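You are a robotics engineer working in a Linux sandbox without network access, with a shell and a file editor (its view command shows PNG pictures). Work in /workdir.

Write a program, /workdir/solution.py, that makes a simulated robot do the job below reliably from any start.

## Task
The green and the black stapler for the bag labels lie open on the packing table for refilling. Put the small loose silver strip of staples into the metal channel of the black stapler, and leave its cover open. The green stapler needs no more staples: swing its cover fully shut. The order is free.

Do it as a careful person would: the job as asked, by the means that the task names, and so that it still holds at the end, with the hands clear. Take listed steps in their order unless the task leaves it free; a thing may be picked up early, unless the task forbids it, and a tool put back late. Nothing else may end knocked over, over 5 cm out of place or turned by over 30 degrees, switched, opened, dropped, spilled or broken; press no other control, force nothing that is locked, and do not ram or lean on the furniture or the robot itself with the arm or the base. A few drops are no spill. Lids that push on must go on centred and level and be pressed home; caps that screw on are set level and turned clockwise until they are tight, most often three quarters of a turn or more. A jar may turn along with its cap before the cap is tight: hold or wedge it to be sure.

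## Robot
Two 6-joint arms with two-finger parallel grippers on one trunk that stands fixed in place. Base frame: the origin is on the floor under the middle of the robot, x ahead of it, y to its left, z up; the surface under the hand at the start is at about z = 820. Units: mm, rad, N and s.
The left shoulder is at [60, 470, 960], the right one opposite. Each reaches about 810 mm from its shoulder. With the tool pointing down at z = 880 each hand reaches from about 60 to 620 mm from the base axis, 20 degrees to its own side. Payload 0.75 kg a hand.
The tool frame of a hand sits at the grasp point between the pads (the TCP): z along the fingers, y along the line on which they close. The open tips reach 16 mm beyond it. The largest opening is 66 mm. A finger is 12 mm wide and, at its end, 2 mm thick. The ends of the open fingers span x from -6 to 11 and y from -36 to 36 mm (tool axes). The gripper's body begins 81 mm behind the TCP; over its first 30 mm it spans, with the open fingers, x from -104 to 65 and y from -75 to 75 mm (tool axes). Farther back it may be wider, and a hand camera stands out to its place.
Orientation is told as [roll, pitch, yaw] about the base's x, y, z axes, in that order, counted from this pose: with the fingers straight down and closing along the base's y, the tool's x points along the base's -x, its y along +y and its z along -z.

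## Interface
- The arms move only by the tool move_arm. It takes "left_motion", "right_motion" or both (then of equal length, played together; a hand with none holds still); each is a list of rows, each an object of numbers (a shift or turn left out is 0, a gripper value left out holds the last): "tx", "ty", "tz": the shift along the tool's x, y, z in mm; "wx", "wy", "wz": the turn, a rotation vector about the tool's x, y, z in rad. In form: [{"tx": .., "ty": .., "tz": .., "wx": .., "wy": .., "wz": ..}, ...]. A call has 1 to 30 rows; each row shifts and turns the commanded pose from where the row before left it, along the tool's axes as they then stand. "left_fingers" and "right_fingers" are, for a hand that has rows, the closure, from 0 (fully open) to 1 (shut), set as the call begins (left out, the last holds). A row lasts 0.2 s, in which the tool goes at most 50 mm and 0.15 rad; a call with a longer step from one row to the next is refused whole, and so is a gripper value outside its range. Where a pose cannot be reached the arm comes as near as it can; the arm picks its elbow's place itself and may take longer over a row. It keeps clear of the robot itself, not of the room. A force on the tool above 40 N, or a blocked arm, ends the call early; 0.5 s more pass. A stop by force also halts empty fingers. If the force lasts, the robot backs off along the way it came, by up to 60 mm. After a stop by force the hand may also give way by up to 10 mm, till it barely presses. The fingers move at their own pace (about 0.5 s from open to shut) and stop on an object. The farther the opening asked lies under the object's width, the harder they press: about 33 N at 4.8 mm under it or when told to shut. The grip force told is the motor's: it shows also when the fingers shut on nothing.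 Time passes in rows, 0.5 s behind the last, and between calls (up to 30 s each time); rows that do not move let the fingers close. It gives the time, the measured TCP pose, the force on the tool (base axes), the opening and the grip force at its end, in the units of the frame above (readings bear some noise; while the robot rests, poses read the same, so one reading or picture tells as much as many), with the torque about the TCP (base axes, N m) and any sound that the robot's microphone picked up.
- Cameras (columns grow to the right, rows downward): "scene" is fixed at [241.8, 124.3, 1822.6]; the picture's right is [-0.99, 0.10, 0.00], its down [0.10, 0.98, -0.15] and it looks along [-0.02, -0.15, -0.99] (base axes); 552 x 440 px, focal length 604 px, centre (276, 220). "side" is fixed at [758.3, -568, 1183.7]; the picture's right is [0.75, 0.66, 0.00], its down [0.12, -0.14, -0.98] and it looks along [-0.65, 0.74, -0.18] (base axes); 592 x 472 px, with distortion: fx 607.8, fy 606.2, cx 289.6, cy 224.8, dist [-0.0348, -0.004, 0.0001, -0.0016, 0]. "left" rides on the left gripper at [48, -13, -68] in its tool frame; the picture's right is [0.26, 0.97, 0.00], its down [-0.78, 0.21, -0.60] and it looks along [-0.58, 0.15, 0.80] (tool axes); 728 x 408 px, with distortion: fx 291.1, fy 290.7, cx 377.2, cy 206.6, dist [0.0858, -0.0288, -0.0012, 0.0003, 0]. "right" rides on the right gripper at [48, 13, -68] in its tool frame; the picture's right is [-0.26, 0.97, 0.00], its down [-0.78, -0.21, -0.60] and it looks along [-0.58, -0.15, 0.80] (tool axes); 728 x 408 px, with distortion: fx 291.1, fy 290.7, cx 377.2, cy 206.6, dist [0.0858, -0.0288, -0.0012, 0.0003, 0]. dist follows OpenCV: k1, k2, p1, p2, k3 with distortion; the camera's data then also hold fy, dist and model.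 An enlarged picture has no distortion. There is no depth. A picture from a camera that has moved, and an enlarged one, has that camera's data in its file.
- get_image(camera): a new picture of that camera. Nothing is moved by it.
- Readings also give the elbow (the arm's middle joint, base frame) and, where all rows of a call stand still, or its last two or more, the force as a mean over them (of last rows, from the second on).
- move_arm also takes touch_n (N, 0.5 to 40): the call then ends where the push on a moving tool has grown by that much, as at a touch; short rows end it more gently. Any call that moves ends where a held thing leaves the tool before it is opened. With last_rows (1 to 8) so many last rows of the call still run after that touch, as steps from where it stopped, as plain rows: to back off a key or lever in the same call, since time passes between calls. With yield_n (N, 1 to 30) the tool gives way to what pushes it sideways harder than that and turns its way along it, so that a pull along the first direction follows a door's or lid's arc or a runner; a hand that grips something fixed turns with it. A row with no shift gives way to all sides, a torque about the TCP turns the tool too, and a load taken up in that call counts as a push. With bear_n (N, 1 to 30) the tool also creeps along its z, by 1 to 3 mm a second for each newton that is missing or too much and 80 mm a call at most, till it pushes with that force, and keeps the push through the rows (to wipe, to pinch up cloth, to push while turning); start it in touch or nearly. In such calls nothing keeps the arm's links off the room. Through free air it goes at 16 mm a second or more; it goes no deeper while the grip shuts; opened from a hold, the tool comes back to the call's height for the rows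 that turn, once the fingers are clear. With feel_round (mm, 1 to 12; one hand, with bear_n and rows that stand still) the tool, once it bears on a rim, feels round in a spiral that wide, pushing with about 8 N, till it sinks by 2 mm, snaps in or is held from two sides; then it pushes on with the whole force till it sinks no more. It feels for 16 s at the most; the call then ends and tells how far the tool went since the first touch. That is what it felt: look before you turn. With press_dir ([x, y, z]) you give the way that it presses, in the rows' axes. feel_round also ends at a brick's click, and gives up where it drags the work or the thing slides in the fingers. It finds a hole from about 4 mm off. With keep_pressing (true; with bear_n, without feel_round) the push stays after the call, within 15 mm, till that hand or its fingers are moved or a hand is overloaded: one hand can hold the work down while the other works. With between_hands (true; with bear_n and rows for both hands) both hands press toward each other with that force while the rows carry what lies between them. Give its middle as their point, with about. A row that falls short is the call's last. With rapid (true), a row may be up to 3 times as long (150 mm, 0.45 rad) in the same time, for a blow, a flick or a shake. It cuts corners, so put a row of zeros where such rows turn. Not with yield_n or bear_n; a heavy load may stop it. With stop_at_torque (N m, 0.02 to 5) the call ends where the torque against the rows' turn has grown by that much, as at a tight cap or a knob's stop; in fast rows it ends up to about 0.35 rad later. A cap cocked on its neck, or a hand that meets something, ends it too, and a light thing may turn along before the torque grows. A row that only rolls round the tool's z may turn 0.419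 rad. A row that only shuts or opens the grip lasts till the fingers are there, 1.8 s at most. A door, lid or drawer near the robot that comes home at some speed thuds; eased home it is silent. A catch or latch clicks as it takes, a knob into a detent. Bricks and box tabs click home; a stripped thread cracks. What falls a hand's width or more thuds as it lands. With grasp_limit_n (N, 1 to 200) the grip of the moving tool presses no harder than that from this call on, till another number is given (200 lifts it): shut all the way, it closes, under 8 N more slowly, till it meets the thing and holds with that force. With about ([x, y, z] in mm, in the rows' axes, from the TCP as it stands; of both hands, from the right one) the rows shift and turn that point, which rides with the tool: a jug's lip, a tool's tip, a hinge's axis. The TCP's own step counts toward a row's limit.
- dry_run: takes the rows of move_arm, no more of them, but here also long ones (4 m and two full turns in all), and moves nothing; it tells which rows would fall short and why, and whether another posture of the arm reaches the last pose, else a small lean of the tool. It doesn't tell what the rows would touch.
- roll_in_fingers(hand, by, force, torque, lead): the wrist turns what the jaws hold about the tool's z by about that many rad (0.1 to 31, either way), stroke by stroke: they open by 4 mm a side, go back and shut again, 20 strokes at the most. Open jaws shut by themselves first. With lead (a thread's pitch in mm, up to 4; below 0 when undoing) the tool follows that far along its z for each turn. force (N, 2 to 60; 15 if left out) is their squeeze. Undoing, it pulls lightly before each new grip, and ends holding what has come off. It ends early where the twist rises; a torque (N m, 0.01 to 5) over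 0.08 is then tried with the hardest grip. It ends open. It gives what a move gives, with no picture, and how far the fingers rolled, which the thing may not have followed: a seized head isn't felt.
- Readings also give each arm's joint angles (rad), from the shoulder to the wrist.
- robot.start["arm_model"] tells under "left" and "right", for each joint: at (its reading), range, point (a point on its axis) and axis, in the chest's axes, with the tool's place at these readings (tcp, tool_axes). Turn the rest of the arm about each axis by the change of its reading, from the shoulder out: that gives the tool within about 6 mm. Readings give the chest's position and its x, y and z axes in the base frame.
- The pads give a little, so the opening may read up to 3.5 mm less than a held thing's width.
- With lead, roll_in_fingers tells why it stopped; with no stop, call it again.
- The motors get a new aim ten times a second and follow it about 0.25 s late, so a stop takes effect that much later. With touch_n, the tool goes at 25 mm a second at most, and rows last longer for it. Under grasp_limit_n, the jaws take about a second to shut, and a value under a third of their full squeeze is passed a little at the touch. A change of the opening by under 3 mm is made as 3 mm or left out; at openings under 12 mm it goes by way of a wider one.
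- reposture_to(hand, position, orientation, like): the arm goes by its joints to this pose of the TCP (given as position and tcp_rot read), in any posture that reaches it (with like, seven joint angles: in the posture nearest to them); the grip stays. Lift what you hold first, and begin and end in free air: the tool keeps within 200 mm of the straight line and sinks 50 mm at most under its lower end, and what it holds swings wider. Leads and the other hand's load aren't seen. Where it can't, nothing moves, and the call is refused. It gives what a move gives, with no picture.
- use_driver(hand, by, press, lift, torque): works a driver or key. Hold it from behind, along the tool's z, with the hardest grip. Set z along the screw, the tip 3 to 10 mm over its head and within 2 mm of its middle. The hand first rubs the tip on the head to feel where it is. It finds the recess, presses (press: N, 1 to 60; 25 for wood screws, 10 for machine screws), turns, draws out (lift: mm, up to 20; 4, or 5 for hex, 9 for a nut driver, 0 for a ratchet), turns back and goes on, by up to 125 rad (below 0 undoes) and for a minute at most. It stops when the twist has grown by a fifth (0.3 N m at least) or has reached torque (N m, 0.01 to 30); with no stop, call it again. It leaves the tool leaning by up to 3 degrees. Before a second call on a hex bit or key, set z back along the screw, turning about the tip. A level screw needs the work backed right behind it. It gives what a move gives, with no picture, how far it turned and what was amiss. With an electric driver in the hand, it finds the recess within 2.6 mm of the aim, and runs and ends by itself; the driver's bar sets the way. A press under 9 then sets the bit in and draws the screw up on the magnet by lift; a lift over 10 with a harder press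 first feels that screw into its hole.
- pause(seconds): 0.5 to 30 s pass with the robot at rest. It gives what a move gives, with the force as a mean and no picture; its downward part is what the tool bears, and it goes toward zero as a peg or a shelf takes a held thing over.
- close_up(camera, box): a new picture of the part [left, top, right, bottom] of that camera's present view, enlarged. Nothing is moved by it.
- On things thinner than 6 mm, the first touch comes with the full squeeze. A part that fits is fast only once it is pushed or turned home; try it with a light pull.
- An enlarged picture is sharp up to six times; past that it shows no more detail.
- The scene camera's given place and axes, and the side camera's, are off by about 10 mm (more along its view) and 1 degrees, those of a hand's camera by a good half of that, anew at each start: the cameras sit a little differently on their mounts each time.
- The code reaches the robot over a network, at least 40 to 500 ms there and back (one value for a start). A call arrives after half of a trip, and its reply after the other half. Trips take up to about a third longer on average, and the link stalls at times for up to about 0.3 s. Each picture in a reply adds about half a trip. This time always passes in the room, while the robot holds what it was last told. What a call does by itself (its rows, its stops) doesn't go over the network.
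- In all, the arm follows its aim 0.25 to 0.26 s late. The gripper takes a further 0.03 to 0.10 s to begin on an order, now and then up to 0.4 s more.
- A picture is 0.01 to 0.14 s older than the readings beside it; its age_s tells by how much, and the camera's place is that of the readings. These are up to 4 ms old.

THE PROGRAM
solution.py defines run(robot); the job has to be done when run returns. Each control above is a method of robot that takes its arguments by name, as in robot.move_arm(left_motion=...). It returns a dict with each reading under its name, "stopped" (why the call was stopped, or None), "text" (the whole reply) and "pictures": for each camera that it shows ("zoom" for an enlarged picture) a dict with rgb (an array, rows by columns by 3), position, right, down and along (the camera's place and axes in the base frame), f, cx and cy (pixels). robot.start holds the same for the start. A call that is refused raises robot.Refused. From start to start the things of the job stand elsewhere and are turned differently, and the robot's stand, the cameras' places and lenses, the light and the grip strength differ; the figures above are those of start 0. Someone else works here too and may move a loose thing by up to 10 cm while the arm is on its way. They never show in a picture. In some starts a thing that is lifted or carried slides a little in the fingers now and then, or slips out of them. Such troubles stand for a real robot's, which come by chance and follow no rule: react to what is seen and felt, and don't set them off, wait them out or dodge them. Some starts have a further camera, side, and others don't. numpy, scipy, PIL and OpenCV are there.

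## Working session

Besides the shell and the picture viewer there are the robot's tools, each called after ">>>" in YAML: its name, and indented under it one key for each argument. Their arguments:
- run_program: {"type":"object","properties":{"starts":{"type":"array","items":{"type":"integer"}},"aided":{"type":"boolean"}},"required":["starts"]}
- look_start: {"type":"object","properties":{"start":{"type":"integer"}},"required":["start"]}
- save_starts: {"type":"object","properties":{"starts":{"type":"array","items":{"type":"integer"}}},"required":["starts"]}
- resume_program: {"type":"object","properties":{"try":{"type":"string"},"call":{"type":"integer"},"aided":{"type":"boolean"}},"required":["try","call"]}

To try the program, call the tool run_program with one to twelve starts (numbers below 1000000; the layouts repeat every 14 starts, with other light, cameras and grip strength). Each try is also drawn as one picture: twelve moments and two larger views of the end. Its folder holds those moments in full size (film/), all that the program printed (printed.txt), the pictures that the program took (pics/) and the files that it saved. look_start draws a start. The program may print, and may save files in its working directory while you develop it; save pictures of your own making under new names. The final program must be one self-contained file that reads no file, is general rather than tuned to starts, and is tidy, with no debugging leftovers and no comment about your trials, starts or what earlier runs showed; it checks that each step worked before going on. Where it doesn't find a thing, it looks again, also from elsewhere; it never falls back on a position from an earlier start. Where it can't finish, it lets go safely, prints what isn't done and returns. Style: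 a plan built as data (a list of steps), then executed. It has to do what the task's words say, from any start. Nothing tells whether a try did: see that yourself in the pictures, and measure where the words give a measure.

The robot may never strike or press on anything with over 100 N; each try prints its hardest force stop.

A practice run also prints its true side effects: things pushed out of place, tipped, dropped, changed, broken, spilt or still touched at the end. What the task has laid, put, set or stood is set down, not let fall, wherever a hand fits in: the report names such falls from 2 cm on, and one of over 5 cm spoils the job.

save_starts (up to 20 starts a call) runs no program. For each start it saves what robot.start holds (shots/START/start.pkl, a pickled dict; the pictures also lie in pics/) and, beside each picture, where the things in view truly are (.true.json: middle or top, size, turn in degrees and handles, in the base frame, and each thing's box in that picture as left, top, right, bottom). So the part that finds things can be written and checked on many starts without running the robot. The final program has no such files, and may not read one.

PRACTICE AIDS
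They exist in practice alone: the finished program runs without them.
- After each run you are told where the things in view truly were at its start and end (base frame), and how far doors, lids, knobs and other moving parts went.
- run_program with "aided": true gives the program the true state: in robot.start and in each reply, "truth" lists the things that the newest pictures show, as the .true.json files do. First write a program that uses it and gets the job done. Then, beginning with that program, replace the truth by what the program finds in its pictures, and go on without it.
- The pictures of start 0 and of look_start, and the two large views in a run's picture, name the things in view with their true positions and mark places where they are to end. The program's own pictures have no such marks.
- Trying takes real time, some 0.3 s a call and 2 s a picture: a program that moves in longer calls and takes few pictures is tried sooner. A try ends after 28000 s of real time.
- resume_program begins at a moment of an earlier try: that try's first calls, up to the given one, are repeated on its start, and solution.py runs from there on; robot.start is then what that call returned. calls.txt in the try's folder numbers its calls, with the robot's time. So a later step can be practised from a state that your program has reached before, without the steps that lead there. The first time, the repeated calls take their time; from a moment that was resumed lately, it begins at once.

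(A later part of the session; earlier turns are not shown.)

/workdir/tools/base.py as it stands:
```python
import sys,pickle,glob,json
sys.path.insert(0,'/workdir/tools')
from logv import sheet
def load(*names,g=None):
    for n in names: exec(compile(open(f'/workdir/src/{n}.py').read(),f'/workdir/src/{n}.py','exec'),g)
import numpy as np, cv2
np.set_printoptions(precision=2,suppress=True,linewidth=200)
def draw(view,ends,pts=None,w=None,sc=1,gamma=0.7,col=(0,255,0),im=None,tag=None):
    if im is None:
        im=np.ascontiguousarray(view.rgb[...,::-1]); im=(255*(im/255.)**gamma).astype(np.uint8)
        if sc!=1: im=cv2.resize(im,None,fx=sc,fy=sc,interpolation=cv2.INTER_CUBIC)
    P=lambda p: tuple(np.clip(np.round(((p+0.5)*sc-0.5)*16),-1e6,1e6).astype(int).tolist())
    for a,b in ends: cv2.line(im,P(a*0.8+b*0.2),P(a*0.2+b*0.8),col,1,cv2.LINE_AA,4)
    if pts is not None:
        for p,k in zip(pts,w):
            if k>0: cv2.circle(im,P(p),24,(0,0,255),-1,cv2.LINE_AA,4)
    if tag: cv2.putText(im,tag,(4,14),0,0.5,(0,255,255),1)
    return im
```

```bash
cd /workdir; cat src/d_hand.py src/f_plan.py src/dev.py
```

```text
FINGER_END = np.array([[5, 0, 0], [5, 1.5, 0], [-5, 0, 0], [-5, 1.5, 0]])
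FINGER_RISE = np.array([[0.21, 0.107, -1], [0.2, 0.45, -1], [-0.34, 0.09, -1], [-0.34, 0.45, -1]])
HAND_BOXES = np.array([     # Corners (x, distance from the middle in y, height over the tips) of the parts behind the fingers.
    [[-22, 0, 85], [22, 77, 115]],
    [[-37, 0, 100], [37, 45, 240]],
    [[20, 0, 80], [68, 28, 112]],
    [[-114, 0, 103], [-30, 27, 152]]])


def fingers(opening, length):
    """The corners of the last part of each finger, in the hand's frame."""
    corners = np.vstack([FINGER_END, FINGER_END + FINGER_RISE * length]) + Y * opening / 2
    return corners * [1, -1, 1], corners


def adjusted(frame, error):
    """The frame shifted by error[:3] and turned about its origin by error[3:6], both in its parent's axes."""
    return pose(frame[:3, 3] + error[:3], turn(error[3:6]) @ frame[:3, :3])


def fit_fingers(view, belief, mount, opening):
    """Refines the estimate of how the camera sits on the hand by the outline of the fingers."""
    pieces = []
    for corners in fingers(opening, 24):
        pairs = outline(view, corners, adjusted(mount, belief.mean))
        pieces += list(split(corners[pairs[pairs.min(1) < 4]], 3))
    pieces = np.array(pieces)
    return match_edges(view, belief, lambda x: view.pixels(pieces, adjusted(mount, x)), np.full(len(pieces), GREY_RIM), 0.7)


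def clearance(points, frame, opening):
    """How far the nearest of the points lies from a hand at that pose (0 or less inside it)."""
    local = carry(inverse(frame), points)
    x, y, height = local[:, 0], np.abs(local[:, 1]), -local[:, 2]
    rise = np.minimum(height, 60)
    finger = np.max([-height, height - 90, (x - 5 - 0.35 * rise) / 1.06, (-5 - 0.37 * rise - x) / 1.06,
                     (y - opening / 2 - 1.5 - 0.45 * rise) / 1.1], 0)
    spots = np.stack([x, y, height], 1)[:, None]
    outside = np.maximum(np.maximum(HAND_BOXES[:, 0] - spots, spots - HAND_BOXES[:, 1]), 0)
    return min(finger.min(), np.linalg.norm(outside, axis=-1).min())


class Hand(Arm):
    """An arm with its camera."""

    def __init__(self, robot, side):
        super().__init__(robot, side)
        self.nominal = inverse(self.pose) @ View(robot.start["pictures"][side]).frame
        self.mount, self.calibrated = self.nominal, False
        self.lens = View(robot.start["pictures"][side])
        self.error, self.doubt = np.zeros(6), 0.06

    def look(self, points=None, margin=10.0, masked=True):
        """A picture from the hand's camera, enlarged to the points (in the hand's frame) if there are any."""
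        if points is None:
            view = View(self.robot.get_image(camera=self.side)["pictures"][self.side])
        else:
            pixels, size = self.lens.pixels(points, self.mount), self.lens.size
            low, high = np.clip(pixels.min(0) - margin, 0, size), np.clip(pixels.max(0) + margin, 0, size)
            half = size / 2 * np.clip(((high - low) / size).max(), 1 / 6, 1)
            middle = np.clip((low + high) / 2, half, size - half)
            box = np.rint(np.r_[middle - half, middle + half]).astype(int).tolist()
            view = View(self.robot.close_up(camera=self.side, box=box)["pictures"]["zoom"])
        view.hand = view.frame @ inverse(self.nominal)
        if masked:
            for corners in fingers(self.opening, 55):
                view.hide(corners, self.mount, 1.2 * view.f / self.lens.f + 1)
        return view

    def calibrate(self):
        """Finds how the camera sits on the hand from pictures of the fingers at two openings."""
        belief, good = Belief(np.zeros(6), [5.5] * 3 + [0.008] * 3), True
        for opening in (66.0, 12.0):
            self.grip(opening)
            view = self.look(np.vstack(fingers(opening, 8)), 50, masked=False)
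            belief, support = fit_fingers(view, belief, self.nominal, self.opening)
            good &= np.nansum(support) > 0.6 * len(support)
        if good:
            self.mount, self.calibrated = adjusted(self.nominal, belief.mean), True

    def eased(self, frame, point, bend=1.1):
        """The pose, swung about the point toward the shoulder as far as it takes to keep the elbow well bent."""
        axis = np.cross(point - self.chain.points[0], Z)
        for angle in np.arange(0, 0.8, 0.04):
            swung = about(point, axis * angle / np.linalg.norm(axis)) @ frame
            if self.chain.ease(swung) > bend:
                break
        return swung

    def aimed(self, point, yaw, distance):
        """A pose from which the camera sees the point, above the fingertips, at that distance."""
        frame = tool_pose((0, 0, 0), yaw)
        ray = X * 25 - self.mount[:3, 3]
        frame[:3, 3] = point - carry(frame, self.mount[:3, 3] + ray * distance / np.linalg.norm(ray))
        return self.eased(frame, point)

    def bearing(self, point):
        """The direction from the shoulder to the point."""
        return np.arctan2(*(point - self.chain.points[0])[1::-1])


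class Track:
    """Where a thing lies, estimated together with the error of the pose that the hand reads near it.

    The estimate holds the error's shift and turn, then the thing's parameters."""

    def __init__(self, hand, thing, params):
        self.hand, self.thing, self.seen_from = hand, thing, None
        self.belief = Belief(np.r_[hand.error, params], np.r_[6, 6, 6, hand.doubt, hand.doubt, hand.doubt, 100, 100, 1, thing.coarse[3:]])

    @property
    def params(self):
        return self.belief.mean[6:]

    @property
    def frame(self):
        return lying(*self.params[:3])

    def true(self, read):
        return adjusted(read, self.belief.mean)

    def read(self, true):
        return adjusted(true, -self.belief.mean)

    def loosen(self, spread):
        """Allows for a move of the thing by about that much in each parameter."""
        self.belief = self.belief.loosened(np.r_[np.zeros(6), spread])

    def look(self, points, margin):
        """A picture enlarged to these points of the thing, with a margin in mm."""
        points = carry(inverse(self.true(self.hand.pose)) @ self.frame, points)
        return self.hand.look(points, margin * self.hand.lens.f / np.linalg.norm(points.mean(0) - self.hand.mount[:3, 3]))

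    def camera(self, view, x):
        """The camera's pose in the thing's frame."""
        return inverse(lying(*x[6:9])) @ adjusted(view.hand, x) @ self.hand.mount

    def advance(self, view):
        """Allows for the change of the hand's error since the last picture."""
        if self.seen_from is not None:
            way = np.linalg.norm(view.hand[:3, 3] - self.seen_from[:3, 3])
            angle = np.linalg.norm(turn_of(inverse(self.seen_from) @ view.hand))
            shift, spin = 0.3 + 0.02 * way + 8 * angle, 0.002 + 0.0001 * way + 0.02 * angle
            self.belief = self.belief.loosened(np.r_[[shift] * 3, [spin] * 3, np.zeros(len(self.params))])
        self.seen_from = view.hand
        view.frame = self.true(view.hand) @ self.hand.mount

    def spot(self, view, low, high):
        """Looks for the thing anywhere between these bounds of its parameters; False if it isn't there."""
        self.advance(view)
        params, score = spot(view, self.thing, low, high)
        if score < self.thing.least_score:
            return False
        marks = self.thing.marks
        seen = view.pixels(carry(lying(*params[:3]), marks))
        size = view.f / np.linalg.norm(lying(*params[:3])[:3, 3] - view.frame[:3, 3]) * self.thing.coarse[0]
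        cov = self.belief.cov.copy()
        cov[6:], cov[:, 6:] = 0, 0
        cov[6:, 6:] = np.diag(np.square(np.r_[100, 100, 1, 2 * self.thing.coarse[3:]]))
        self.belief = rough = Belief(np.r_[self.belief.mean[:6], params], cov).measured(
            lambda x: (view.pixels(marks, self.camera(view, x)) - seen).ravel() / size)
        found = self.match(view)
        self.belief = Belief((self.belief.mean + rough.mean) / 2, rough.cov)
        return found

    def fit(self, view, thing):
        """The estimate that the picture gives if it shows this thing, and the share of the thing's edges that it shows."""
        camera = self.camera(view, self.belief.mean)
        pieces, kinds = thing.edges(view, camera, self.params)
        if len(kinds) < 8:
            return self.belief, 0.0
        noise = np.hypot(0.4, thing.slack * view.f / np.linalg.norm(camera[:3, 3] - thing.anchor))
        belief, support = match_edges(view, self.belief, lambda x: view.pixels(pieces(x[6:]), self.camera(view, x)), kinds, noise)
        support = support[np.isfinite(support) & (kinds != LINE)]
        return belief, support.sum() / max(len(support), 12)

    def match(self, view):
        """Fits the thing's edges to the picture; False, and nothing learnt, if they aren't there at the table's height."""
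        self.advance(view)
        belief, support = self.fit(view, self.thing)
        if support < self.thing.least_support or abs(belief.mean[2]) > 22:
            return False
        self.belief = belief
        view.frame = self.true(view.hand) @ self.hand.mount
        if np.sqrt(np.diag(belief.cov)[3:6]).max() < 0.025:
            self.hand.error, self.hand.doubt = belief.mean[:6] * [0, 0, 1, 1, 1, 1], 0.03
        return True


Task = namedtuple("Task", "goal hand done steps")
ATTEMPTS = 6


def make_plan(job):
    """The tasks: what each is to bring about, its hand, the test that it's done, and its steps with their arguments."""
    return [
        Task("shut the green stapler", job.right, lambda: job.shut, [
            (job.survey, job.right, GREEN_STAPLER),
            (job.pinch_cover,),
            (job.swing_cover,),
            (job.pinch_cover,),
            (job.swing_cover,)]),
        Task("put the strip into the black stapler", job.left, lambda: job.loaded, [
            (job.survey, job.left, BLACK_STAPLER),
            (job.inspect_channel,),
            (job.find_strip,),
            (job.right_strip,),
            (job.pick_strip,),
            (job.carry_strip,),
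            (job.insert_strip,),
            (job.inspect_channel,)])]


def attempt(robot, steps, done=lambda: False):
    """Runs the steps till they are through, the task is done, or one of them fails."""
    try:
        for action, *arguments in steps:
            action(*arguments)
            if done():
                break
    except (Setback, robot.Refused) as trouble:
        print(f"{action.__name__}: {trouble}")
        return False
    return True


def run(robot):
    job = Job(robot)
    plan = make_plan(job)
    for task in plan:
        for _ in range(ATTEMPTS):
            if not attempt(robot, task.steps, task.done):
                attempt(robot, [(job.let_go, task.hand)])
            if task.done():
                break
        attempt(robot, [(job.park, task.hand)])
    for task in plan:
        print("Done:" if task.done() else "Not done:", task.goal)


import pickle, os
np.set_printoptions(precision=1, suppress=True, linewidth=250)
LOG = []; TRUTH = {}
def note(*a):
    with open('dev.txt', 'a') as f: print(*a, file=f)
def show(a, tag, goal=None):
    s = f"{tag} t={a.reply['clock']} p={a.pose[:3,3]} F={np.linalg.norm(a.reply[a.side+'_contact_force']):.0f} op={a.opening} elbow={a.angles[2]:.2f} lag={np.round((a.aim-a.angles)*1000).astype(int)}"
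    if goal is not None: s += f" err={a.pose[:3,3]-goal[:3,3]} {turn_of(a.pose@inverse(goal))*1000}"
    extra = [l for l in a.reply['text'].split('\n') if not l.startswith(('left', 'right', 'chest', 'clock'))]
    note(s, a.reply['stopped'] or '', ' | '.join(extra)[:200])
def keep(view, tag, **more):
    LOG.append(dict(tag=f'{len(LOG)}{tag}', f=view.f, centre=view.centre, rgb=view.rgb, free=view.free > 0.99, frame=view.frame, hand=getattr(view, 'hand', None), **more))
    with open('log.pkl', 'ab') as f: pickle.dump(LOG[-1], f)
    return LOG[-1]['tag']
def wrap(cls, name):
    def deco(fn):
        inner = getattr(cls, name)
        setattr(cls, name, lambda self, *a, **k: fn(inner, self, *a, **k))
    return deco
WAY = {STRIP: 's', SIDEWAYS_STRIP: 'w', UPTURNED_STRIP: 'u', BLACK_STAPLER: 'b', GREEN_STAPLER: 'g'}
_match_edges = match_edges; LAST = {}
def match_edges(view, belief, place, kinds, noise):
    b, s = _match_edges(view, belief, place, kinds, noise); LAST['e'] = (place(b.mean), s, kinds); return b, s
@wrap(Track, 'fit')
def _(inner, self, view, thing):
    LAST['e'] = (np.zeros((0, 2, 2)), np.zeros(0), np.zeros(0))
    b, s = inner(self, view, thing); self.fits = getattr(self, 'fits', {}); self.fits[thing] = (s, LAST['e']); return b, s
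@wrap(Track, 'match')
def _(inner, self, view):
    prior, seen = self.belief, self.seen_from; self.fits = {}
    ok = inner(self, view); h = self.hand; last = self.fits[self.thing][1]
    tag = keep(view, WAY[self.thing], ends=last[0], support=last[1], kinds=last[2], prior=(prior.mean.copy(), prior.cov), seen=seen,
               post=(self.belief.mean.copy(), self.belief.cov), mount=h.mount, opening=h.opening, thing=self.thing.name, ok=ok, angles=h.angles)
    rel = inverse(self.frame) @ self.true(view.hand)
    before = inverse(lying(*prior.mean[6:9])) @ adjusted(view.hand, prior.mean)
    sup = '/'.join(f'{s:.2f}' for s, _ in self.fits.values())
    note(f"  {tag} {'ok' if ok else 'FAIL'} {sup} z{view.f/291:.1f} tip={rel[:3,3]} d={rel[:3,3]-before[:3,3]} e={self.belief.mean[2]:.1f} {np.degrees(self.belief.mean[3:6])} p={self.params[:2].round()} {np.degrees(self.params[2:])}")
    return ok
_spot = spot
def spot(view, thing, low, high):
    p, s = _spot(view, thing, low, high)
    note(f"  spot {WAY[thing]} {s:.2f} {p[:2].round()}", keep(view, 'x') if s < thing.least_score else ''); return p, s
_way_up = way_up
def way_up(track, view):
    track.fits = {}; r = _way_up(track, view); note('  way_up', WAY[r], [round(s, 2) for s, _ in track.fits.values()]); return r
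_strip_end = strip_end
def strip_end(view, frame):
    r = _strip_end(view, frame); note(f'  end {r.max():.2f} at {33.6 + 0.2 * r.argmax():.1f}'); return r
@wrap(Hand, 'calibrate')
def _(inner, self):
    inner(self); note('  calibrate', self.calibrated, self.mount[:3, 3] - self.nominal[:3, 3])
@wrap(Arm, 'send')
def _(inner, self, *a, **k):
    try: inner(self, *a, **k)
    except Setback:
        show(self, '    STOP'); raise
    F = np.linalg.norm(self.reply[self.side + '_contact_force'])
    if F > 30 or 'heard' in self.reply['text']: show(self, '    !')
@wrap(Arm, 'touch_down')
def _(inner, self, depth):
    zs = []; send = self.send
    def spy(*a, **k):
        send(*a, **k); zs.append((round(self.pose[2, 3], 1), round(self.reply[self.side + '_contact_force'][2])))
    self.send = spy; z0 = self.pose[2, 3]
    try: inner(self, depth)
    finally:
        del self.send; note('  touch', round(z0, 1), ' '.join(f'{z}/{f}' for z, f in zs))
@wrap(Arm, 'settle')
def _(inner, self, goal, tolerance):
    inner(self, goal, tolerance); miss = (inverse(goal) @ self.pose)[:3, 3]
    if (np.abs(miss) > tolerance).any(): note('  unsettled', miss, tolerance)
def held_pic(J, tag):
    hand = J.left
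    note('  ', keep(hand.look(carry(inverse(holding(J.hold)), STRIP.body()), 12), tag, mount=hand.mount, hold=J.hold, opening=hand.opening), J.hold * [1, 1, 57.3], hand.opening)
@wrap(Job, 'take_strip')
def _(inner, self, way):
    note('  way', way and np.degrees(way)); inner(self, way); held_pic(self, 'held')
@wrap(Job, 'release')
def _(inner, self):
    hand = self.left; held_pic(self, 'last')
    rel = lambda: (inverse(self.seat(self.hold if self.hold is not None else hold)) @ self.tracks[BLACK_STAPLER].true(hand.pose))
    hold = self.hold; a = rel(); inner(self); b = rel()
    if np.linalg.norm(a[:3, 3]) < 15: note('  release', a[:3, 3].round(2).tolist(), np.degrees(turn_of(a)), b[:3, 3].round(2).tolist())
for _name in ('survey', 'pinch_cover', 'swing_cover', 'inspect_channel', 'find_strip', 'pick_strip', 'carry_strip', 'insert_strip', 'let_go', 'overview', 'tumble_strip', 'set_down'):
    def _make(name, inner):
        def f(self, *a):
            note('>', name, self.left.reply['clock'], self.right.reply['clock'])
            try: return inner(self, *a)
            except Setback as e: note('SETBACK', name, e); raise
        f.__name__ = name; return f
    setattr(Job, _name, _make(_name, getattr(Job, _name)))
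```

```bash
cd /workdir; cat src/e_job.py
```

```text
STRIP, SIDEWAYS_STRIP, UPTURNED_STRIP = Strip("upright"), Strip("sideways"), Strip("upturned")
BLACK_STAPLER = Stapler("black stapler", 123.0, DARK, Stapler.OPEN - 0.1)
GREEN_STAPLER = Stapler("green stapler", 104.5, GREEN, Stapler.SHUT)
WORK_AREA = np.array([[170.0, -450.0], [600.0, 480.0]])
SAFE_HEIGHT = TABLE + 160.0
SEAT = 73.0                 # Where along the channel, from the pivot, the middle of the strip goes.
BY_SIDES, BY_ENDS = (0.0, np.pi), (np.pi / 2, -np.pi / 2)       # The hand's yaw against the strip's.
LEANS = np.radians([0, 4, 8, 12, 16, -4])       # With these the hand also fits in at the channel.
STEEP_LEANS = np.radians([0, 8, 16, 24, 32, -8, -16, -24])
TUMBLE = np.radians([-38, 47])      # The hand's lean before and after it turns the strip over.


def limits(thing, area):
    """The bounds of a thing's parameters if it lies anywhere in that area."""
    return np.hstack([area, [[-4.0], [4.0]], thing.bounds])


def holding(hold):
    """The hand's pose over the middle of the strip that it holds: so far ahead, so high, leaning by so much."""
    return tool_pose((hold[0], 0, hold[1]), 0.0, hold[2])


def channel(first, last):
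    """The corners of that stretch of the channel, in the stapler's frame."""
    return hinged(block([first, last], [-7, 7], [Stapler.WALL]), Stapler.RISE)


def way_up(track, view):
    """The model of the strip that suits a close, lengthwise view of it."""
    track.advance(view)
    level, support = track.fit(view, STRIP)
    if track.fit(view, SIDEWAYS_STRIP)[1] > support:
        return SIDEWAYS_STRIP
    return UPTURNED_STRIP if legs_up(view, track.camera(view, level.mean)) else STRIP


class Job:
    """The steps of the job and what they have found out."""

    def __init__(self, robot):
        self.robot = robot
        self.left, self.right = Hand(robot, "left"), Hand(robot, "right")
        self.places, self.tracks, self.surveyed = {}, {}, set()
        self.scene = self.hold = self.source = self.clearing = None
        self.shut = self.loaded = False

    # Finding things

    def rise(self, hand):
        """Takes the hand up to where nothing on the table is in its way."""
        if hand.pose[2, 3] < SAFE_HEIGHT - 30:
            back = backed(hand.pose, 45)
            above = hand.eased(raised(back, SAFE_HEIGHT - back[2, 3]), hand.pose[:3, 3])
            hand.follow(between(hand.pose, back) + between(back, above))
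        hand.regain_command()

    def park(self, hand):
        """Takes the hand to its own side, out of the scene camera's view of the table."""
        goal = tool_pose([300, 520 if hand is self.left else -520, TABLE + 280], 0.0)
        if np.linalg.norm(hand.pose[:3, 3] - goal[:3, 3]) > 40:
            self.rise(hand)
            hand.go(goal, step=40)

    def overview(self):
        """Notes roughly where the things lie, as the scene camera shows them."""
        for hand in (self.left, self.right):
            self.park(hand)
        self.scene = View(self.robot.get_image(camera="scene")["pictures"]["scene"])
        for thing in (STRIP, BLACK_STAPLER, GREEN_STAPLER):
            params, score = spot(self.scene, thing, *limits(thing, WORK_AREA))
            if score > thing.least_score:
                self.places[thing] = params

    def guesses(self, hand, thing):
        """Where to look for a thing: where it was last seen, where the scene camera shows it now, then all over."""
        for anew in (False, False, True, False):
            if anew:
                self.overview()
            if thing in self.places:
                yield self.places.pop(thing)
        side = 1 if hand is self.left else -1
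        for x, y in ((330, 60), (330, 200), (330, 340), (430, 270), (430, 130), (400, 0)):
            yield np.r_[x, side * y, hand.bearing(np.array([x, side * y, 0])), thing.bounds[1]]

    def lookout(self, hand, thing, params):
        """A pose from which the hand's camera sees the thing well: a stapler from the side, against the table."""
        point = carry(lying(*params[:3]), thing.anchor)
        yaw = hand.bearing(point)
        if isinstance(thing, Stapler):
            yaw = min(params[2] + np.array([1.7, -1.7]), key=lambda angle: abs(wrapped(angle - yaw / 3)))
        return hand.aimed(point, yaw, 270)

    def sightings(self, hand, thing, *other_models):
        """Searches with the hand's camera, and gives a track wherever the thing seems to be."""
        for params in self.guesses(hand, thing):
            self.rise(hand)
            hand.go(self.lookout(hand, thing, params), step=40)
            if not hand.calibrated:
                hand.calibrate()
            if abs(hand.opening - 14) > 6:
                hand.grip(14)
            view = hand.look()
            for model in (thing, *other_models):
                track = Track(hand, model, params)
                if track.spot(view, *limits(model, params[:2] + [[-140], [140]])):
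                    self.tracks[thing], self.places[thing] = track, track.params
                    yield track
                    break
        raise Setback(f"the {thing.name} isn't to be found within reach")

    def sight(self, thing, margin, points=None):
        """Checks that the thing is where it's expected, and refines its place."""
        track = self.tracks[thing]
        view = track.look(track.thing.body(track.params) if points is None else points, margin)
        if self.hold is not None:
            view.hide(carry(inverse(holding(self.hold)), STRIP.body() * [1.2, 1.05, 1.2]), self.left.mount, 3)
        if not track.match(view):
            self.surveyed.discard(thing)
            raise Setback(f"the {thing.name} isn't where it was")
        self.places[thing] = track.params
        return view

    def survey(self, hand, thing):
        """Finds a stapler and looks at it from two places, which also shows how the hand's readings are turned."""
        if thing not in self.surveyed:
            track = next(self.sightings(hand, thing))
            centre = self.lookout(hand, thing, track.params)
            for shift in (45, -45):
                hand.go(hand.eased(centre @ pose(Y * shift), track.frame[:3, 3], 0.9))
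                self.sight(thing, 15)
            self.surveyed.add(thing)

    # The green stapler

    def pinch_cover(self):
        """Takes the cover of the green stapler by its sides."""
        hand, track = self.right, self.tracks[GREEN_STAPLER]

        def hold(back):
            angle = track.params[3]
            point = hinged(np.array([[80.0, 0, 4 if angle > np.pi / 2 + 0.1 else -2]]), angle)[0]
            return track.read(backed(track.frame @ tool_pose(point, 0.0, np.clip(angle - 0.85, -0.5, 0.52)), back))

        self.surveyed.discard(GREEN_STAPLER)
        hand.grip(55)
        hand.go(hold(70))
        self.sight(GREEN_STAPLER, 15)
        hand.settle(hold(0), [2, 1, 2])
        hand.grip(0, grasp_limit_n=10)
        require(18 < hand.opening < 28, "the fingers didn't close on the cover")

    def swing_cover(self):
        """Turns the pinched cover about its pivot, as far as the wrist allows or till its catch clicks, and lets go."""
        hand, track = self.right, self.tracks[GREEN_STAPLER]
        start, angle = track.true(hand.pose), track.params[3]
        pivot, axis = carry(track.frame, Z * Stapler.PIVOT), track.frame[:3, 1]
        at = lambda goal: track.read(about(pivot, axis * (angle - goal)) @ start)
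        goal = min(max(angle - np.radians(62), Stapler.SHUT + np.radians(4)), angle)
        hand.clicked, home = False, goal < Stapler.SHUT + np.radians(12)
        hand.follow([at(a) for a in np.linspace(angle, goal, int((angle - goal) / 0.05) + 2)[1:]])
        while home and not hand.clicked and goal > Stapler.SHUT - np.radians(9):
            goal -= np.radians(2.5)
            hand.follow([at(goal)])
        hand.grip(55)
        hand.go(backed(hand.pose, 70))
        track.belief.mean[9] = max(goal, Stapler.SHUT)
        track.loosen([5, 5, 0.05, 0.08, 0])
        self.places[GREEN_STAPLER] = track.params
        hand.go(track.read(self.lookout(hand, GREEN_STAPLER, track.params)))
        self.sight(GREEN_STAPLER, 20)
        self.shut = hand.clicked and track.params[3] < Stapler.SHUT + np.radians(5)

    # The black stapler's channel

    def seat(self, hold, height=0.0):
        """The true pose of the hand that holds the strip in line with the channel, the fingertips that high over its walls."""
        magazine = self.tracks[BLACK_STAPLER].frame @ pose(Z * Stapler.PIVOT, turn(-Y * Stapler.RISE))
        return magazine @ holding((SEAT + hold[0], Stapler.WALL + height + 5 * abs(np.sin(hold[2])), hold[2]))

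    def room(self, frame, opening):
        """How far the left hand, at that true pose, is from the black stapler."""
        track = self.tracks[BLACK_STAPLER]
        return clearance(carry(track.frame, BLACK_STAPLER.body(track.params)), frame, opening)

    def inspect_channel(self):
        """Looks into the channel from two places; a strip's end that both show at the same place is that of a seated one."""
        hand, track = self.left, self.tracks[BLACK_STAPLER]
        lean = next((lean for lean in LEANS if hand.chain.ease(track.read(self.seat((0, 0, lean)))) > 1.0), LEANS.max())
        stops, ends = [(-28, 35, 10), (0, 18, 8)], []
        if np.linalg.norm(hand.pose[:3, 3] - self.seat((0, 0, lean))[:3, 3]) > 60:
            self.rise(hand)
            stops.insert(0, (0, 90, 20))
        hand.grip(45)
        for ahead, height, margin in stops:
            goal = self.seat((ahead, 0, lean), height)
            hand.go(hand.eased(track.read(goal), goal[:3, 3] - Z * height, 0.9))
            view = self.sight(BLACK_STAPLER, margin, channel(5, 116))
            ends.append(strip_end(view, track.frame))
        self.loaded = np.minimum(*ends[-2:]).max() > 0.15

    # The strip

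    def grasp(self, yaw, lean, roll):
        """The true pose of the hand with its fingertips beside the strip, just clear of the table."""
        track = self.tracks[STRIP]
        height = max(1.5, 0.9 + 5 * abs(np.sin(lean))) + self.span(yaw) / 2 * abs(np.sin(roll))
        return track.frame @ tool_pose(Z * (height + (track.thing.height - Strip.HEIGHT) / 2), yaw, lean, roll)

    def span(self, yaw):
        """The strip's size between the fingers of a hand at that yaw."""
        return Strip.LENGTH if yaw in BY_ENDS else self.tracks[STRIP].thing.width

    def choose_grasp(self, yaws=BY_SIDES, leans=LEANS):
        """The yaw, lean and roll that keep the hand clear of the stapler and the elbow bent, here and at the channel."""
        chain, options = self.left.chain, []
        for lean in leans:
            there = chain.ease(self.tracks[BLACK_STAPLER].read(self.seat((0, 0, lean)))) if leans is LEANS else 1.0
            for yaw, roll in product(yaws, np.radians([0, 3, -3, 6, -6, 9, -9])):
                frame = self.grasp(yaw, lean, roll)
                angles = chain.posture(self.tracks[STRIP].read(frame))
                room = min(self.room(backed(frame, back), self.span(yaw) + 9) for back in (0, 25, 50))
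                if angles is not None and angles[2] > 0.7 and room > 2:
                    cost = (15 * max(0.95 - angles[2], 0) + 15 * max(0.95 - there, 0) + max(20 - room, 0) / 6
                            + 3 * abs(lean) + 10 * abs(roll) + 0.1 * angles[5] ** 2 + 0.2 * abs(angles[5] - self.left.angles[5]))
                    options.append((cost, yaw, lean, roll))
        return min(options)[1:] if options else None

    def any_grasp(self):
        """A grasp that will do at least to fetch the strip to a better place."""
        return self.choose_grasp() or self.choose_grasp(BY_SIDES + BY_ENDS, STEEP_LEANS)

    def hover(self, way):
        """Brings the hand some way over that grasp; it travels and turns higher up."""
        hand, track = self.left, self.tracks[STRIP]
        goal = hand.eased(track.read(backed(self.grasp(*way), 55)), track.frame[:3, 3], 0.8)
        step = inverse(hand.pose) @ goal
        if np.linalg.norm(step[:3, 3]) > 40 or np.linalg.norm(turn_of(step)) > 0.35:
            self.rise(hand)
            hand.go(hand.eased(raised(goal, 85), track.frame[:3, 3]))
        hand.settle(goal, [4, 4, 4])

    def find_strip(self):
        """Finds the strip, and tells from close by which way up it lies."""
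        for track in self.sightings(self.left, STRIP, SIDEWAYS_STRIP):
            way = self.any_grasp()
            if way:
                self.hover(way)
                view = track.look(track.thing.body(), 14)
                track.thing = way_up(track, view)
                if track.match(view):
                    return

    def take_strip(self, way):
        """Closes in on the strip, looking all the way, and lifts it a little."""
        hand, track = self.left, self.tracks[STRIP]
        require(way, "the hand can't get at the strip")
        hand.grip(self.span(way[0]) + 9)
        self.hover(way)
        self.sight(STRIP, 18)
        for back, tolerance in ((22, [3, 3, 2]), (8, [2, 1, 1.5]), (0, [1.5, 0.8, 0.6])):
            hand.settle(track.read(backed(self.grasp(*way), back)), tolerance)
            self.sight(STRIP, 5 + back / 4)
        hand.settle(track.read(self.grasp(*way)), [2, 1, 0.7])
        hand.grip(0, grasp_limit_n=15)
        self.source = track.frame @ pose(axes=turn(Z * way[0]))
        held = inverse(self.source) @ track.true(hand.pose)
        self.hold = np.array([held[0, 3], held[2, 3], np.arcsin(held[0, 2])])
        hand.go(raised(hand.pose, 9))
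        require(abs(hand.opening + 1 - self.span(way[0])) < 2.5, "the fingers don't hold the strip")

    def release(self):
        self.left.grip(self.left.opening + 12)
        self.hold = None

    def route(self, goal):
        """A path for the left hand to above a true pose, around the black stapler's cover and low over the table."""
        hand, track = self.left, self.tracks[BLACK_STAPLER]
        seat = self.seat(self.hold, 10)[:3, 3]
        start, end = (raised(frame, seat[2] - frame[2, 3]) for frame in (track.true(hand.pose), goal))
        detours = [[(SEAT, 50)], [(20, 90)], [(-30, 130)], [(-90, 140), (40, 70)], [(-210, 130), (-40, 130), (SEAT, 50)]]
        options = []
        for detour, side in [([], 1), *product(detours, (1, -1))]:
            points = [carry(track.frame, [along, side * apart, seat[2] - TABLE]) for along, apart in detour]
            points.sort(key=lambda point: np.linalg.norm(point - start[:3, 3]) - np.linalg.norm(point - end[:3, 3]))
            for late in range(len(points) + 1):
                stops = [start, *(pose(point, (start if k < late else end)[:3, :3]) for k, point in enumerate(points)), end]
                path = [start] + [frame for a, b in zip(stops, stops[1:]) for frame in hand.chain.line(a, b, 15)]
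                rooms = np.array([self.room(frame, hand.opening) for frame in path])
                excused = np.array([max(0, 80 - np.linalg.norm(frame[:3, 3] - seat)) / 4 for frame in path])
                ease = min(hand.chain.ease(track.read(frame)) for frame in path[::3])
                cost = max(30 - (rooms + excused).min(), 0) + 40 * max(0.9 - ease, 0) + 0.05 * len(path)
                options.append((cost, len(options), path, rooms))
        path, rooms = min(options)[2:]
        return [track.read(raised(frame, -np.clip(room - 25, 0, seat[2] - TABLE - 12))) for frame, room in zip(path, rooms)]

    def set_down(self, place):
        """Puts the held strip on the table, with the hand turned like that frame."""
        hand, goal = self.left, place @ holding(self.hold)
        hand.follow(self.route(goal) + [self.tracks[STRIP].read(raised(goal, 10))])
        hand.touch_down(25)
        self.release()
        self.places[STRIP] = np.r_[place[:2, 3], turn_of(place)[2]]

    def roomy(self, place, leans):
        """Whether the hand, turned like that frame on the table, can come down on it and lean by these angles."""
        frames = [backed(place @ holding((0, 5, lean)), back) for lean in leans for back in (0, 55)]
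        postures = (self.left.chain.posture(frame) for frame in frames)
        return (all(self.room(frame, 40) > 45 for frame in frames)
                and all(angles is not None and angles[2] > 1.1 and abs(angles[5]) < 2.6 for angles in postures))

    def find_clearing(self):
        """Two frames at a bare spot: how the hand is turned there to tumble the strip, and to hold it by its sides."""
        wood = colour_classes(self.scene)[..., WOOD]

        def bareness(place):
            swept = carry(place, block(range(-130, 186, 15), range(-75, 76, 15), [0]))
            return sample(wood, self.scene.pixels(swept[swept[:, 0] > place[0, 3] - 40]), 0.8).mean()

        places = [lying(*params) for params in product((280, 310, 340), range(160, 401, 30), np.arange(12) * np.pi / 6)]
        for place in sorted(places, key=bareness, reverse=True):
            for crosswise in (place @ pose(axes=turn(Z * yaw)) for yaw in BY_ENDS):
                if self.roomy(crosswise, [0, STEEP_LEANS.max()]) and self.roomy(place, [0, *TUMBLE]):
                    return place, crosswise
        raise Setback("there is no room to turn the strip over")

    def tumble_strip(self, yaw):
        """Takes the strip by its ends and turns it onto its next side."""
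        hand, track = self.left, self.tracks[STRIP]
        self.take_strip((yaw, TUMBLE[0], 0.0))
        start, axis = track.true(hand.pose), -self.source[:3, 1] * np.ptp(TUMBLE)
        hand.follow([track.read(raised(about(start[:3, 3], axis * share) @ start, 9 * share)) for share in np.arange(1, 17) / 16])
        hand.touch_down(35)
        self.release()

    def right_strip(self):
        """Sees to it that the strip stands on its legs, with room for the fingers at its sides."""
        for _ in range(7):
            track = self.tracks[STRIP]
            if track.thing is STRIP and self.choose_grasp():
                return
            place, crosswise = self.clearing = self.clearing or self.find_clearing()
            offset = inverse(track.frame) @ place
            yaw = min(BY_ENDS, key=lambda angle: abs(wrapped(angle - turn_of(offset)[2])))
            if np.linalg.norm(offset[:3, 3]) < 30 and abs(wrapped(yaw - turn_of(offset)[2])) < 0.2:
                self.tumble_strip(yaw)
            else:
                way = self.any_grasp()
                self.take_strip(way)
                self.set_down(place if way[0] in BY_ENDS else crosswise)
            self.find_strip()
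        raise Setback("the strip doesn't come to stand on its legs")

    def pick_strip(self):
        self.take_strip(self.choose_grasp())

    def carry_strip(self):
        self.left.follow(self.route(self.seat(self.hold, 10)))
        self.sight(BLACK_STAPLER, 8, channel(5, 116))

    def insert_strip(self):
        """Lowers the strip till the fingertips nearly touch the channel's walls, and lets it go."""
        hand, track = self.left, self.tracks[BLACK_STAPLER]
        for height, tolerance in ((4.0, [4, 0.5, 1.0]), (0.9, [5, 0.3, 0.6])):
            hand.settle(track.read(self.seat(self.hold, height)), tolerance)
            self.sight(BLACK_STAPLER, 4, channel(25, SEAT + 10))
        hand.settle(track.read(self.seat(self.hold, 0.9)), [5, 0.35, 0.7])
        require(hand.opening > 5, "the fingers don't hold the strip")
        self.release()
        track.loosen([2, 2, 0.02, 0, 0])
        hand.go(backed(hand.pose, 20))

    def let_go(self, hand):
        """After a setback: sets down what the hand still holds, and withdraws it."""
        if hand is self.left and self.hold is not None:
            if hand.opening > 2:
                hand.go(raised(hand.pose, 10))
                hand.regain_command()
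                self.set_down(self.source)
            else:
                self.hold, self.places[STRIP] = None, np.r_[hand.pose[:2, 3], 0]
        elif hand is self.right:
            hand.grip(55)
        self.rise(hand)
```

```bash
cd /workdir; ls runs | tail -20; cat tools/sum.sh; cat tools/pr.py; cat tools/lv.py; echo; cat runs/026_start35/dev.txt | head -70
```

```text
017_start7
018_start4
018_start5
019_start10
019_start13
019_start3
019_start5
020_start12
020_start6
021_start0
022_start0
023_start0
024_start17
025_start17
026_start35
026_start36
026_start37
026_start38
026_start43
026_start44
#!/bin/bash
# short account of dev logs: sum.sh RUN
for d in /workdir/runs/$1_*; do echo "== $(basename $d)"; grep -h "SETBACK\|STOP\|unsettled\|release\|FAIL\|way_up [uw]\|    !\|calibrate False" $d/dev.txt | grep -v "heard: click" | cut -c1-140; grep -h "  end " $d/dev.txt | tail -2 | tr -d '\n'; echo; grep -h "g ok" $d/dev.txt | awk '{print $3}' | tr '\n' ' '; echo; done
from lv import *
load('a_motion','b_view','c_things','d_hand','e_job',g=globals())
def view_of(e):
    v=View.__new__(View); v.f=e['f']; v.centre=e['centre']; v.rgb=e['rgb']; v.free=e['free'].astype(np.float32); v.frame=e['frame']; v.hand=e['hand']
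    v.size=np.array(v.rgb.shape[1::-1]); v.soft=cv2.GaussianBlur(v.rgb.astype(np.float32),(0,0),0.7)+8; return v
class H: pass
def track_of(e,thing):
    h=H(); h.mount=e['mount']; h.error=np.zeros(6); h.doubt=0.06
    t=Track(h,thing,e['prior'][0][6:]); t.belief=Belief(*e['prior']); t.seen_from=e['seen']; return t
def prongs(view, frame):
    far = -np.sign(carry(inverse(frame), view.frame[:3, 3])[0])
    points = block(far * np.linspace(13.3, 14.5, 7), np.arange(-80, 81) / 10, [Strip.HEIGHT])
    colours = np.log(sample(view.soft, view.pixels(carry(frame, points)), 8.0)).reshape(7, -1, 3).mean(0)
    out=[]
    for mix in ([-1,0,1],[1/3]*3,[-2/3,1/3,4/3]):
        cool = colours @ mix
        ridge = cool[12:-12] - np.maximum(cool[:-24], cool[24:])
        out.append((ridge[:35].max(), ridge[-35:].max()))
    return np.array(out)
if __name__=='__main__':
  for d in sorted(glob.glob('/workdir/runs/0[12]*')):
    try: L=entries(d.split('/')[-1])
    except Exception: continue
    for e in L:
        if 'prior' in e and 'seen' in e and e.get('ok') and e['tag'][-1] in 'su' and e['f']>800:
            v=view_of(e); t=track_of(e,STRIP); 
            if not t.match(v): print(d[-12:],e['tag'],'nofit'); continue
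            rel=inverse(t.frame)@t.true(v.hand)
            if abs(rel[0,0])<0.7 or rel[2,3]<15: continue
            r=prongs(v,t.frame); print(d[-12:],e['tag'],'h=%.0f'%rel[2,3],r.min(1),r.max(1))
# lv.py RUN cols scale [tags/indices..] : overlays of logged fits
from base import *
def entries(run):
    out=[]
    with open(sorted(glob.glob(f'/workdir/runs/{run}*'))[-1]+'/log.pkl','rb') as f:
        while True:
            try: out.append(pickle.load(f))
            except EOFError: return out
class V: pass
def overlay(e,lines=True,tag=''):
    v=V(); v.rgb=e['rgb']; im=draw(v,[],tag=tag+e['tag'])
    if 'ends' in e and lines:
        s=e['support']; draw(v,e['ends'][s>0.3],im=im); draw(v,e['ends'][s<=0.3],col=(0,0,255),im=im)
    return im
if __name__=='__main__':
    ims=[]
    for run in sys.argv[1].split(','):
        L=entries(run); want=sys.argv[4:]
        for w in want or map(str,range(len(L))):
            raw=w.endswith('r'); w=w[:-1] if raw else w
            for e in ([L[int(w)]] if w.lstrip('-').isdigit() else [e for e in L if e['tag'].lstrip('0123456789')==w]): ims.append(overlay(e,not raw,run[4:]+' '))
    sheet(ims,int(sys.argv[2]),'/workdir/view/m.png',float(sys.argv[3]))

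> survey 0.0 0.0
> overview 0.0 0.0
  spot s 1.00 [459.  23.] 
  spot b 0.99 [398. -20.] 
  spot g 1.00 [ 399. -252.] 
  calibrate True [-8.8 -9.1  3.6]
  spot g 1.00 [ 376. -226.] 
  0g ok 0.85 z1.0 tip=[ 27.9 -20.1 192. ] d=[-11.8   6.   -4.8] e=-4.8 [-3.8 -1.  -0.4] p=[ 379. -238.] [-47.9 138.9  14. ]
  1g ok 0.91 z2.7 tip=[-25.9  -3.1 203.5] d=[-2.6 10.2 -1.7] e=-4.1 [-4.2 -0.9  2.9] p=[ 374. -240.] [-44.4 136.5  13.9]
  2g ok 0.85 z2.1 tip=[ 58.3   2.1 203.9] d=[-5.2 -1.  -0.7] e=-4.8 [-4.4 -0.4  3. ] p=[ 374. -240.] [-44.  136.7  13.9]
> pinch_cover 2.9 17.4
  3g ok 0.75 z2.5 tip=[-92.4   7.7 144. ] d=[ 5.   9.  12.9] e=8.1 [-1.9 -2.3  3.5] p=[ 374. -240.] [-43.9 136.6  13.9]
> swing_cover 2.9 33.0
  4g FAIL 0.49 z3.2 tip=[ 21.1  -8.8 210.8] d=[0. 0. 0.] e=8.1 [-1.9 -2.3  3.5] p=[ 374. -240.] [-43.9  74.6  13.9]
SETBACK swing_cover the green stapler isn't where it was
> let_go 2.9 46.5
> survey 2.9 47.6
  spot g 1.00 [ 416. -284.] 
  5g ok 0.93 z1.0 tip=[-40.5   3.1 212.1] d=[-0.7  7.2 -3.7] e=4.4 [-3.6 -0.7  3.5] p=[ 412. -289.] [-42.3 125.4  14. ]
  6g ok 0.78 z3.0 tip=[-20.6  -5.7 204.3] d=[  3.6   8.6 -11.5] e=-5.2 [-4.4 -0.   3.7] p=[ 406. -290.] [-41.6 120.8  14. ]
  7g ok 0.93 z2.2 tip=[ 68.1   7.  201.7] d=[-2.   1.2 -0.8] e=-6.0 [-3.7  1.3  3. ] p=[ 404. -290.] [-42.1 120.   14.1]
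> pinch_cover 2.9 58.0
  8g ok 0.80 z2.5 tip=[-77.    9.4 157.4] d=[ 3.8  8.5 10.8] e=4.7 [-3.5 -1.4  4.1] p=[ 405. -290.] [-42.  120.3  13.9]
> swing_cover 2.9 70.7
  9g FAIL 0.31 z3.2 tip=[ 21.8  -8.9 208.6] d=[0. 0. 0.] e=4.7 [-3.5 -1.4  4.1] p=[ 405. -290.] [-42.   58.3  13.9]
SETBACK swing_cover the green stapler isn't where it was
> let_go 2.9 84.6
> survey 2.9 85.7
  spot g 1.00 [ 471. -352.] 
  10g ok 0.90 z1.0 tip=[-67.6   1.3 211.8] d=[ 1.7  5.5 -2.4] e=2.3 [-4.6 -0.3  4.2] p=[ 466. -355.] [-40.5 128.4  14. ]
  11g ok 0.75 z2.9 tip=[-18.3  -7.  204.1] d=[ 4.7  6.4 -6.7] e=-3.2 [-4.4  0.5  4.1] p=[ 461. -355.] [-39.7 124.8  13.9]
  12g ok 0.90 z2.2 tip=[ 69.2   6.1 203.4] d=[-2.7  3.3 -1.1] e=-4.2 [-4.   1.6  2.5] p=[ 461. -356.] [-41.1 125.2  13.9]
> pinch_cover 2.9 95.1
  13g ok 0.74 z2.5 tip=[-82.3   8.3 149.6] d=[3.  8.5 5.1] e=0.8 [-4.9 -2.1  3.7] p=[ 462. -356.] [-41.  125.6  13.7]
> swing_cover 2.9 109.1
  14g ok 0.74 z3.1 tip=[ 16.9 -11.5 197.7] d=[-5.9 -4.  -7.5] e=-6.6 [-4.1  1.3  2.9] p=[ 463. -356.] [-40.   72.1  13.7]
> pinch_cover 2.9 123.0
  15g ok 0.95 z2.6 tip=[  3.2   6.3 164. ] d=[5.2 7.6 5.6] e=-1.1 [-3.4  1.2  3. ] p=[ 463. -356.] [-39.9  72.1  13.7]
> swing_cover 2.9 134.9
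    ! t=139.4 p=[ 508.3 -417.   868.4] F=17 op=23.1 elbow=1.24 lag=[-2 -9  1  5 -5 -7]  heard: click
  16g ok 0.95 z3.6 tip=[ 32.7  -1.7 198.2] d=[11.8  6.1 -9.5] e=-10.5 [-4.8  2.2  2.3] p=[ 461. -356.] [-39.7  21.   13.7]
> survey 2.9 151.0
  calibrate True [-12.2   4.2   7.5]
  spot b 0.96 [377. -16.] 
  17b ok 0.90 z1.0 tip=[-10.6  11.6 188.1] d=[-4.7  4.6  2.3] e=2.3 [-1.8  1.6  0.1] p=[377. -23.] [-45.6 134.9  14. ]
  18b ok 0.99 z2.4 tip=[-76.6  13.5 172.2] d=[-12.2   1.  -10.1] e=-8.9 [-3.6 -0.   0.2] p=[381. -28.] [-45.7 140.8  14. ]
    ! t=162.1 p=[ 402.4   -7.6 1038.8] F=30 op=12.0 elbow=0.91 lag=[ -3  -4 -18   3   0  -8]  
  19b ok 0.91 z2.1 tip=[ -6.2  27.3 213.1] d=[-3.7 -1.8  3.4] e=-5.5 [-3.   0.2  0.2] p=[382. -28.] [-45.3 140.8  14. ]
> inspect_channel 162.1 151.0
  20b ok 0.77 z3.1 tip=[ 54.1   4.7 121.7] d=[7.3 3.6 0.2] e=-5.3 [-0.9  1.4  0.9] p=[381. -27.] [-45.3 140.5  14.1]
  end 0.03 at 78.2
  21b ok 0.91 z1.8 tip=[35.   1.6 57.9] d=[0.3 2.  3.2] e=-2.1 [-0.4  2.9  1.5] p=[381. -27.] [-45.  140.3  14.2]
  end 0.03 at 41.8
  22b ok 1.00 z1.9 tip=[65.9 -1.7 52.7] d=[ 0.2 -0.2 -0.2] e=-2.3 [-0.4  3.2  1.4] p=[381. -27.] [-44.9 140.3  14.1]
  end 0.05 at 46.0
> find_strip 173.2 151.0
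  spot s 1.00 [436.  21.] 
  23s ok 1.00 z1.0 tip=[ 10.2 -42.5 182.4] d=[-3.7  0.  -0.8] e=-3.1 [-0.2  3.3  1.4] p=[435.  22.] [211.4]
    ! t=186.7 p=[445.6  36.1 879.4] F=32 op=13.8 elbow=0.87 lag=[  2  -4 -19   1   5   3]  
  way_up s [np.float64(1.0), np.float64(0.19)]
  24s ok 1.00 z3.5 tip=[-17.3  -5.6  61.5] d=[-2.2  1.8  5. ] e=2.3 [-0.8  2.   0.5] p=[436.  21.] [210.8]
> pick_strip 186.7 151.0
  way [ 0. 16.  9.]
  25s ok 1.00 z3.0 tip=[-14.8  -8.2  53.6] d=[ 0.2 -0.1 -0. ] e=2.3 [-0.9  2.   0.5] p=[436.  21.] [210.7]
  26s ok 1.00 z3.2 tip=[-6.7 -2.9 23.1] d=[-0.4 -0.2 -0.2] e=2.1 [-1.   2.   0.5] p=[436.  21.] [210.6]
  27s ok 1.00 z3.4 tip=[-2.  -0.4 10.6] d=[-0.   0.3  0.4] e=2.4 [-0.9  2.   0.3] p=[436.  21.] [210.3]
  28s ok 1.00 z3.6 tip=[-0.4  1.3  3.1] d=[ 0.1 -0.2  0.3] e=2.8 [-0.9  2.   0.5] p=[436.  21.] [210.5]
   29held [ 0.5  3.  15.8] 8.1
> carry_strip 200.8 151.0
  30b ok 1.00 z1.8 tip=[70.4 -2.2 44.9] d=[ 0.1  0.  -0.4] e=-2.6 [-0.5  3.2  1.5] p=[381. -27.] [-44.9 140.3  14.1]
```

```bash
cd /workdir/tools; python3 lv.py 026_start35 3 0.62 2 3 4 8 9 13; cat ../runs/026_start35/calls.txt | sed -n 1,45p | cut -c1-160
```

```text
1 0.9 s reposture_to
2 2.9 s move_arm
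3 3.7 s reposture_to
4 6.2 s move_arm
5 6.3 s get_image
6 10.5 s move_arm
7 11.3 s move_arm
8 11.4 s close_up
9 12.7 s move_arm
10 12.8 s close_up
11 12.9 s get_image
12 15.3 s move_arm
13 15.4 s close_up
14 17.4 s move_arm
15 17.5 s close_up
16 19.0 s move_arm
17 24.5 s move_arm
18 24.5 s close_up
19 26.8 s move_arm
20 28.2 s move_arm
21 29.6 s move_arm
22 30.9 s move_arm
23 32.0 s pause
24 33.0 s pause
25 38.7 s move_arm
26 39.5 s move_arm
27 41.3 s move_arm
28 46.5 s move_arm
29 46.6 s close_up
30 47.6 s move_arm
31 49.0 s move_arm
32 50.3 s move_arm
33 51.4 s pause
34 52.5 s pause
35 53.6 s pause
36 53.7 s get_image
37 55.6 s move_arm
38 55.7 s close_up
39 58.0 s move_arm
40 58.0 s close_up
41 59.5 s move_arm
42 65.2 s move_arm
43 65.2 s close_up
44 67.2 s move_arm
45 68.6 s move_arm
```

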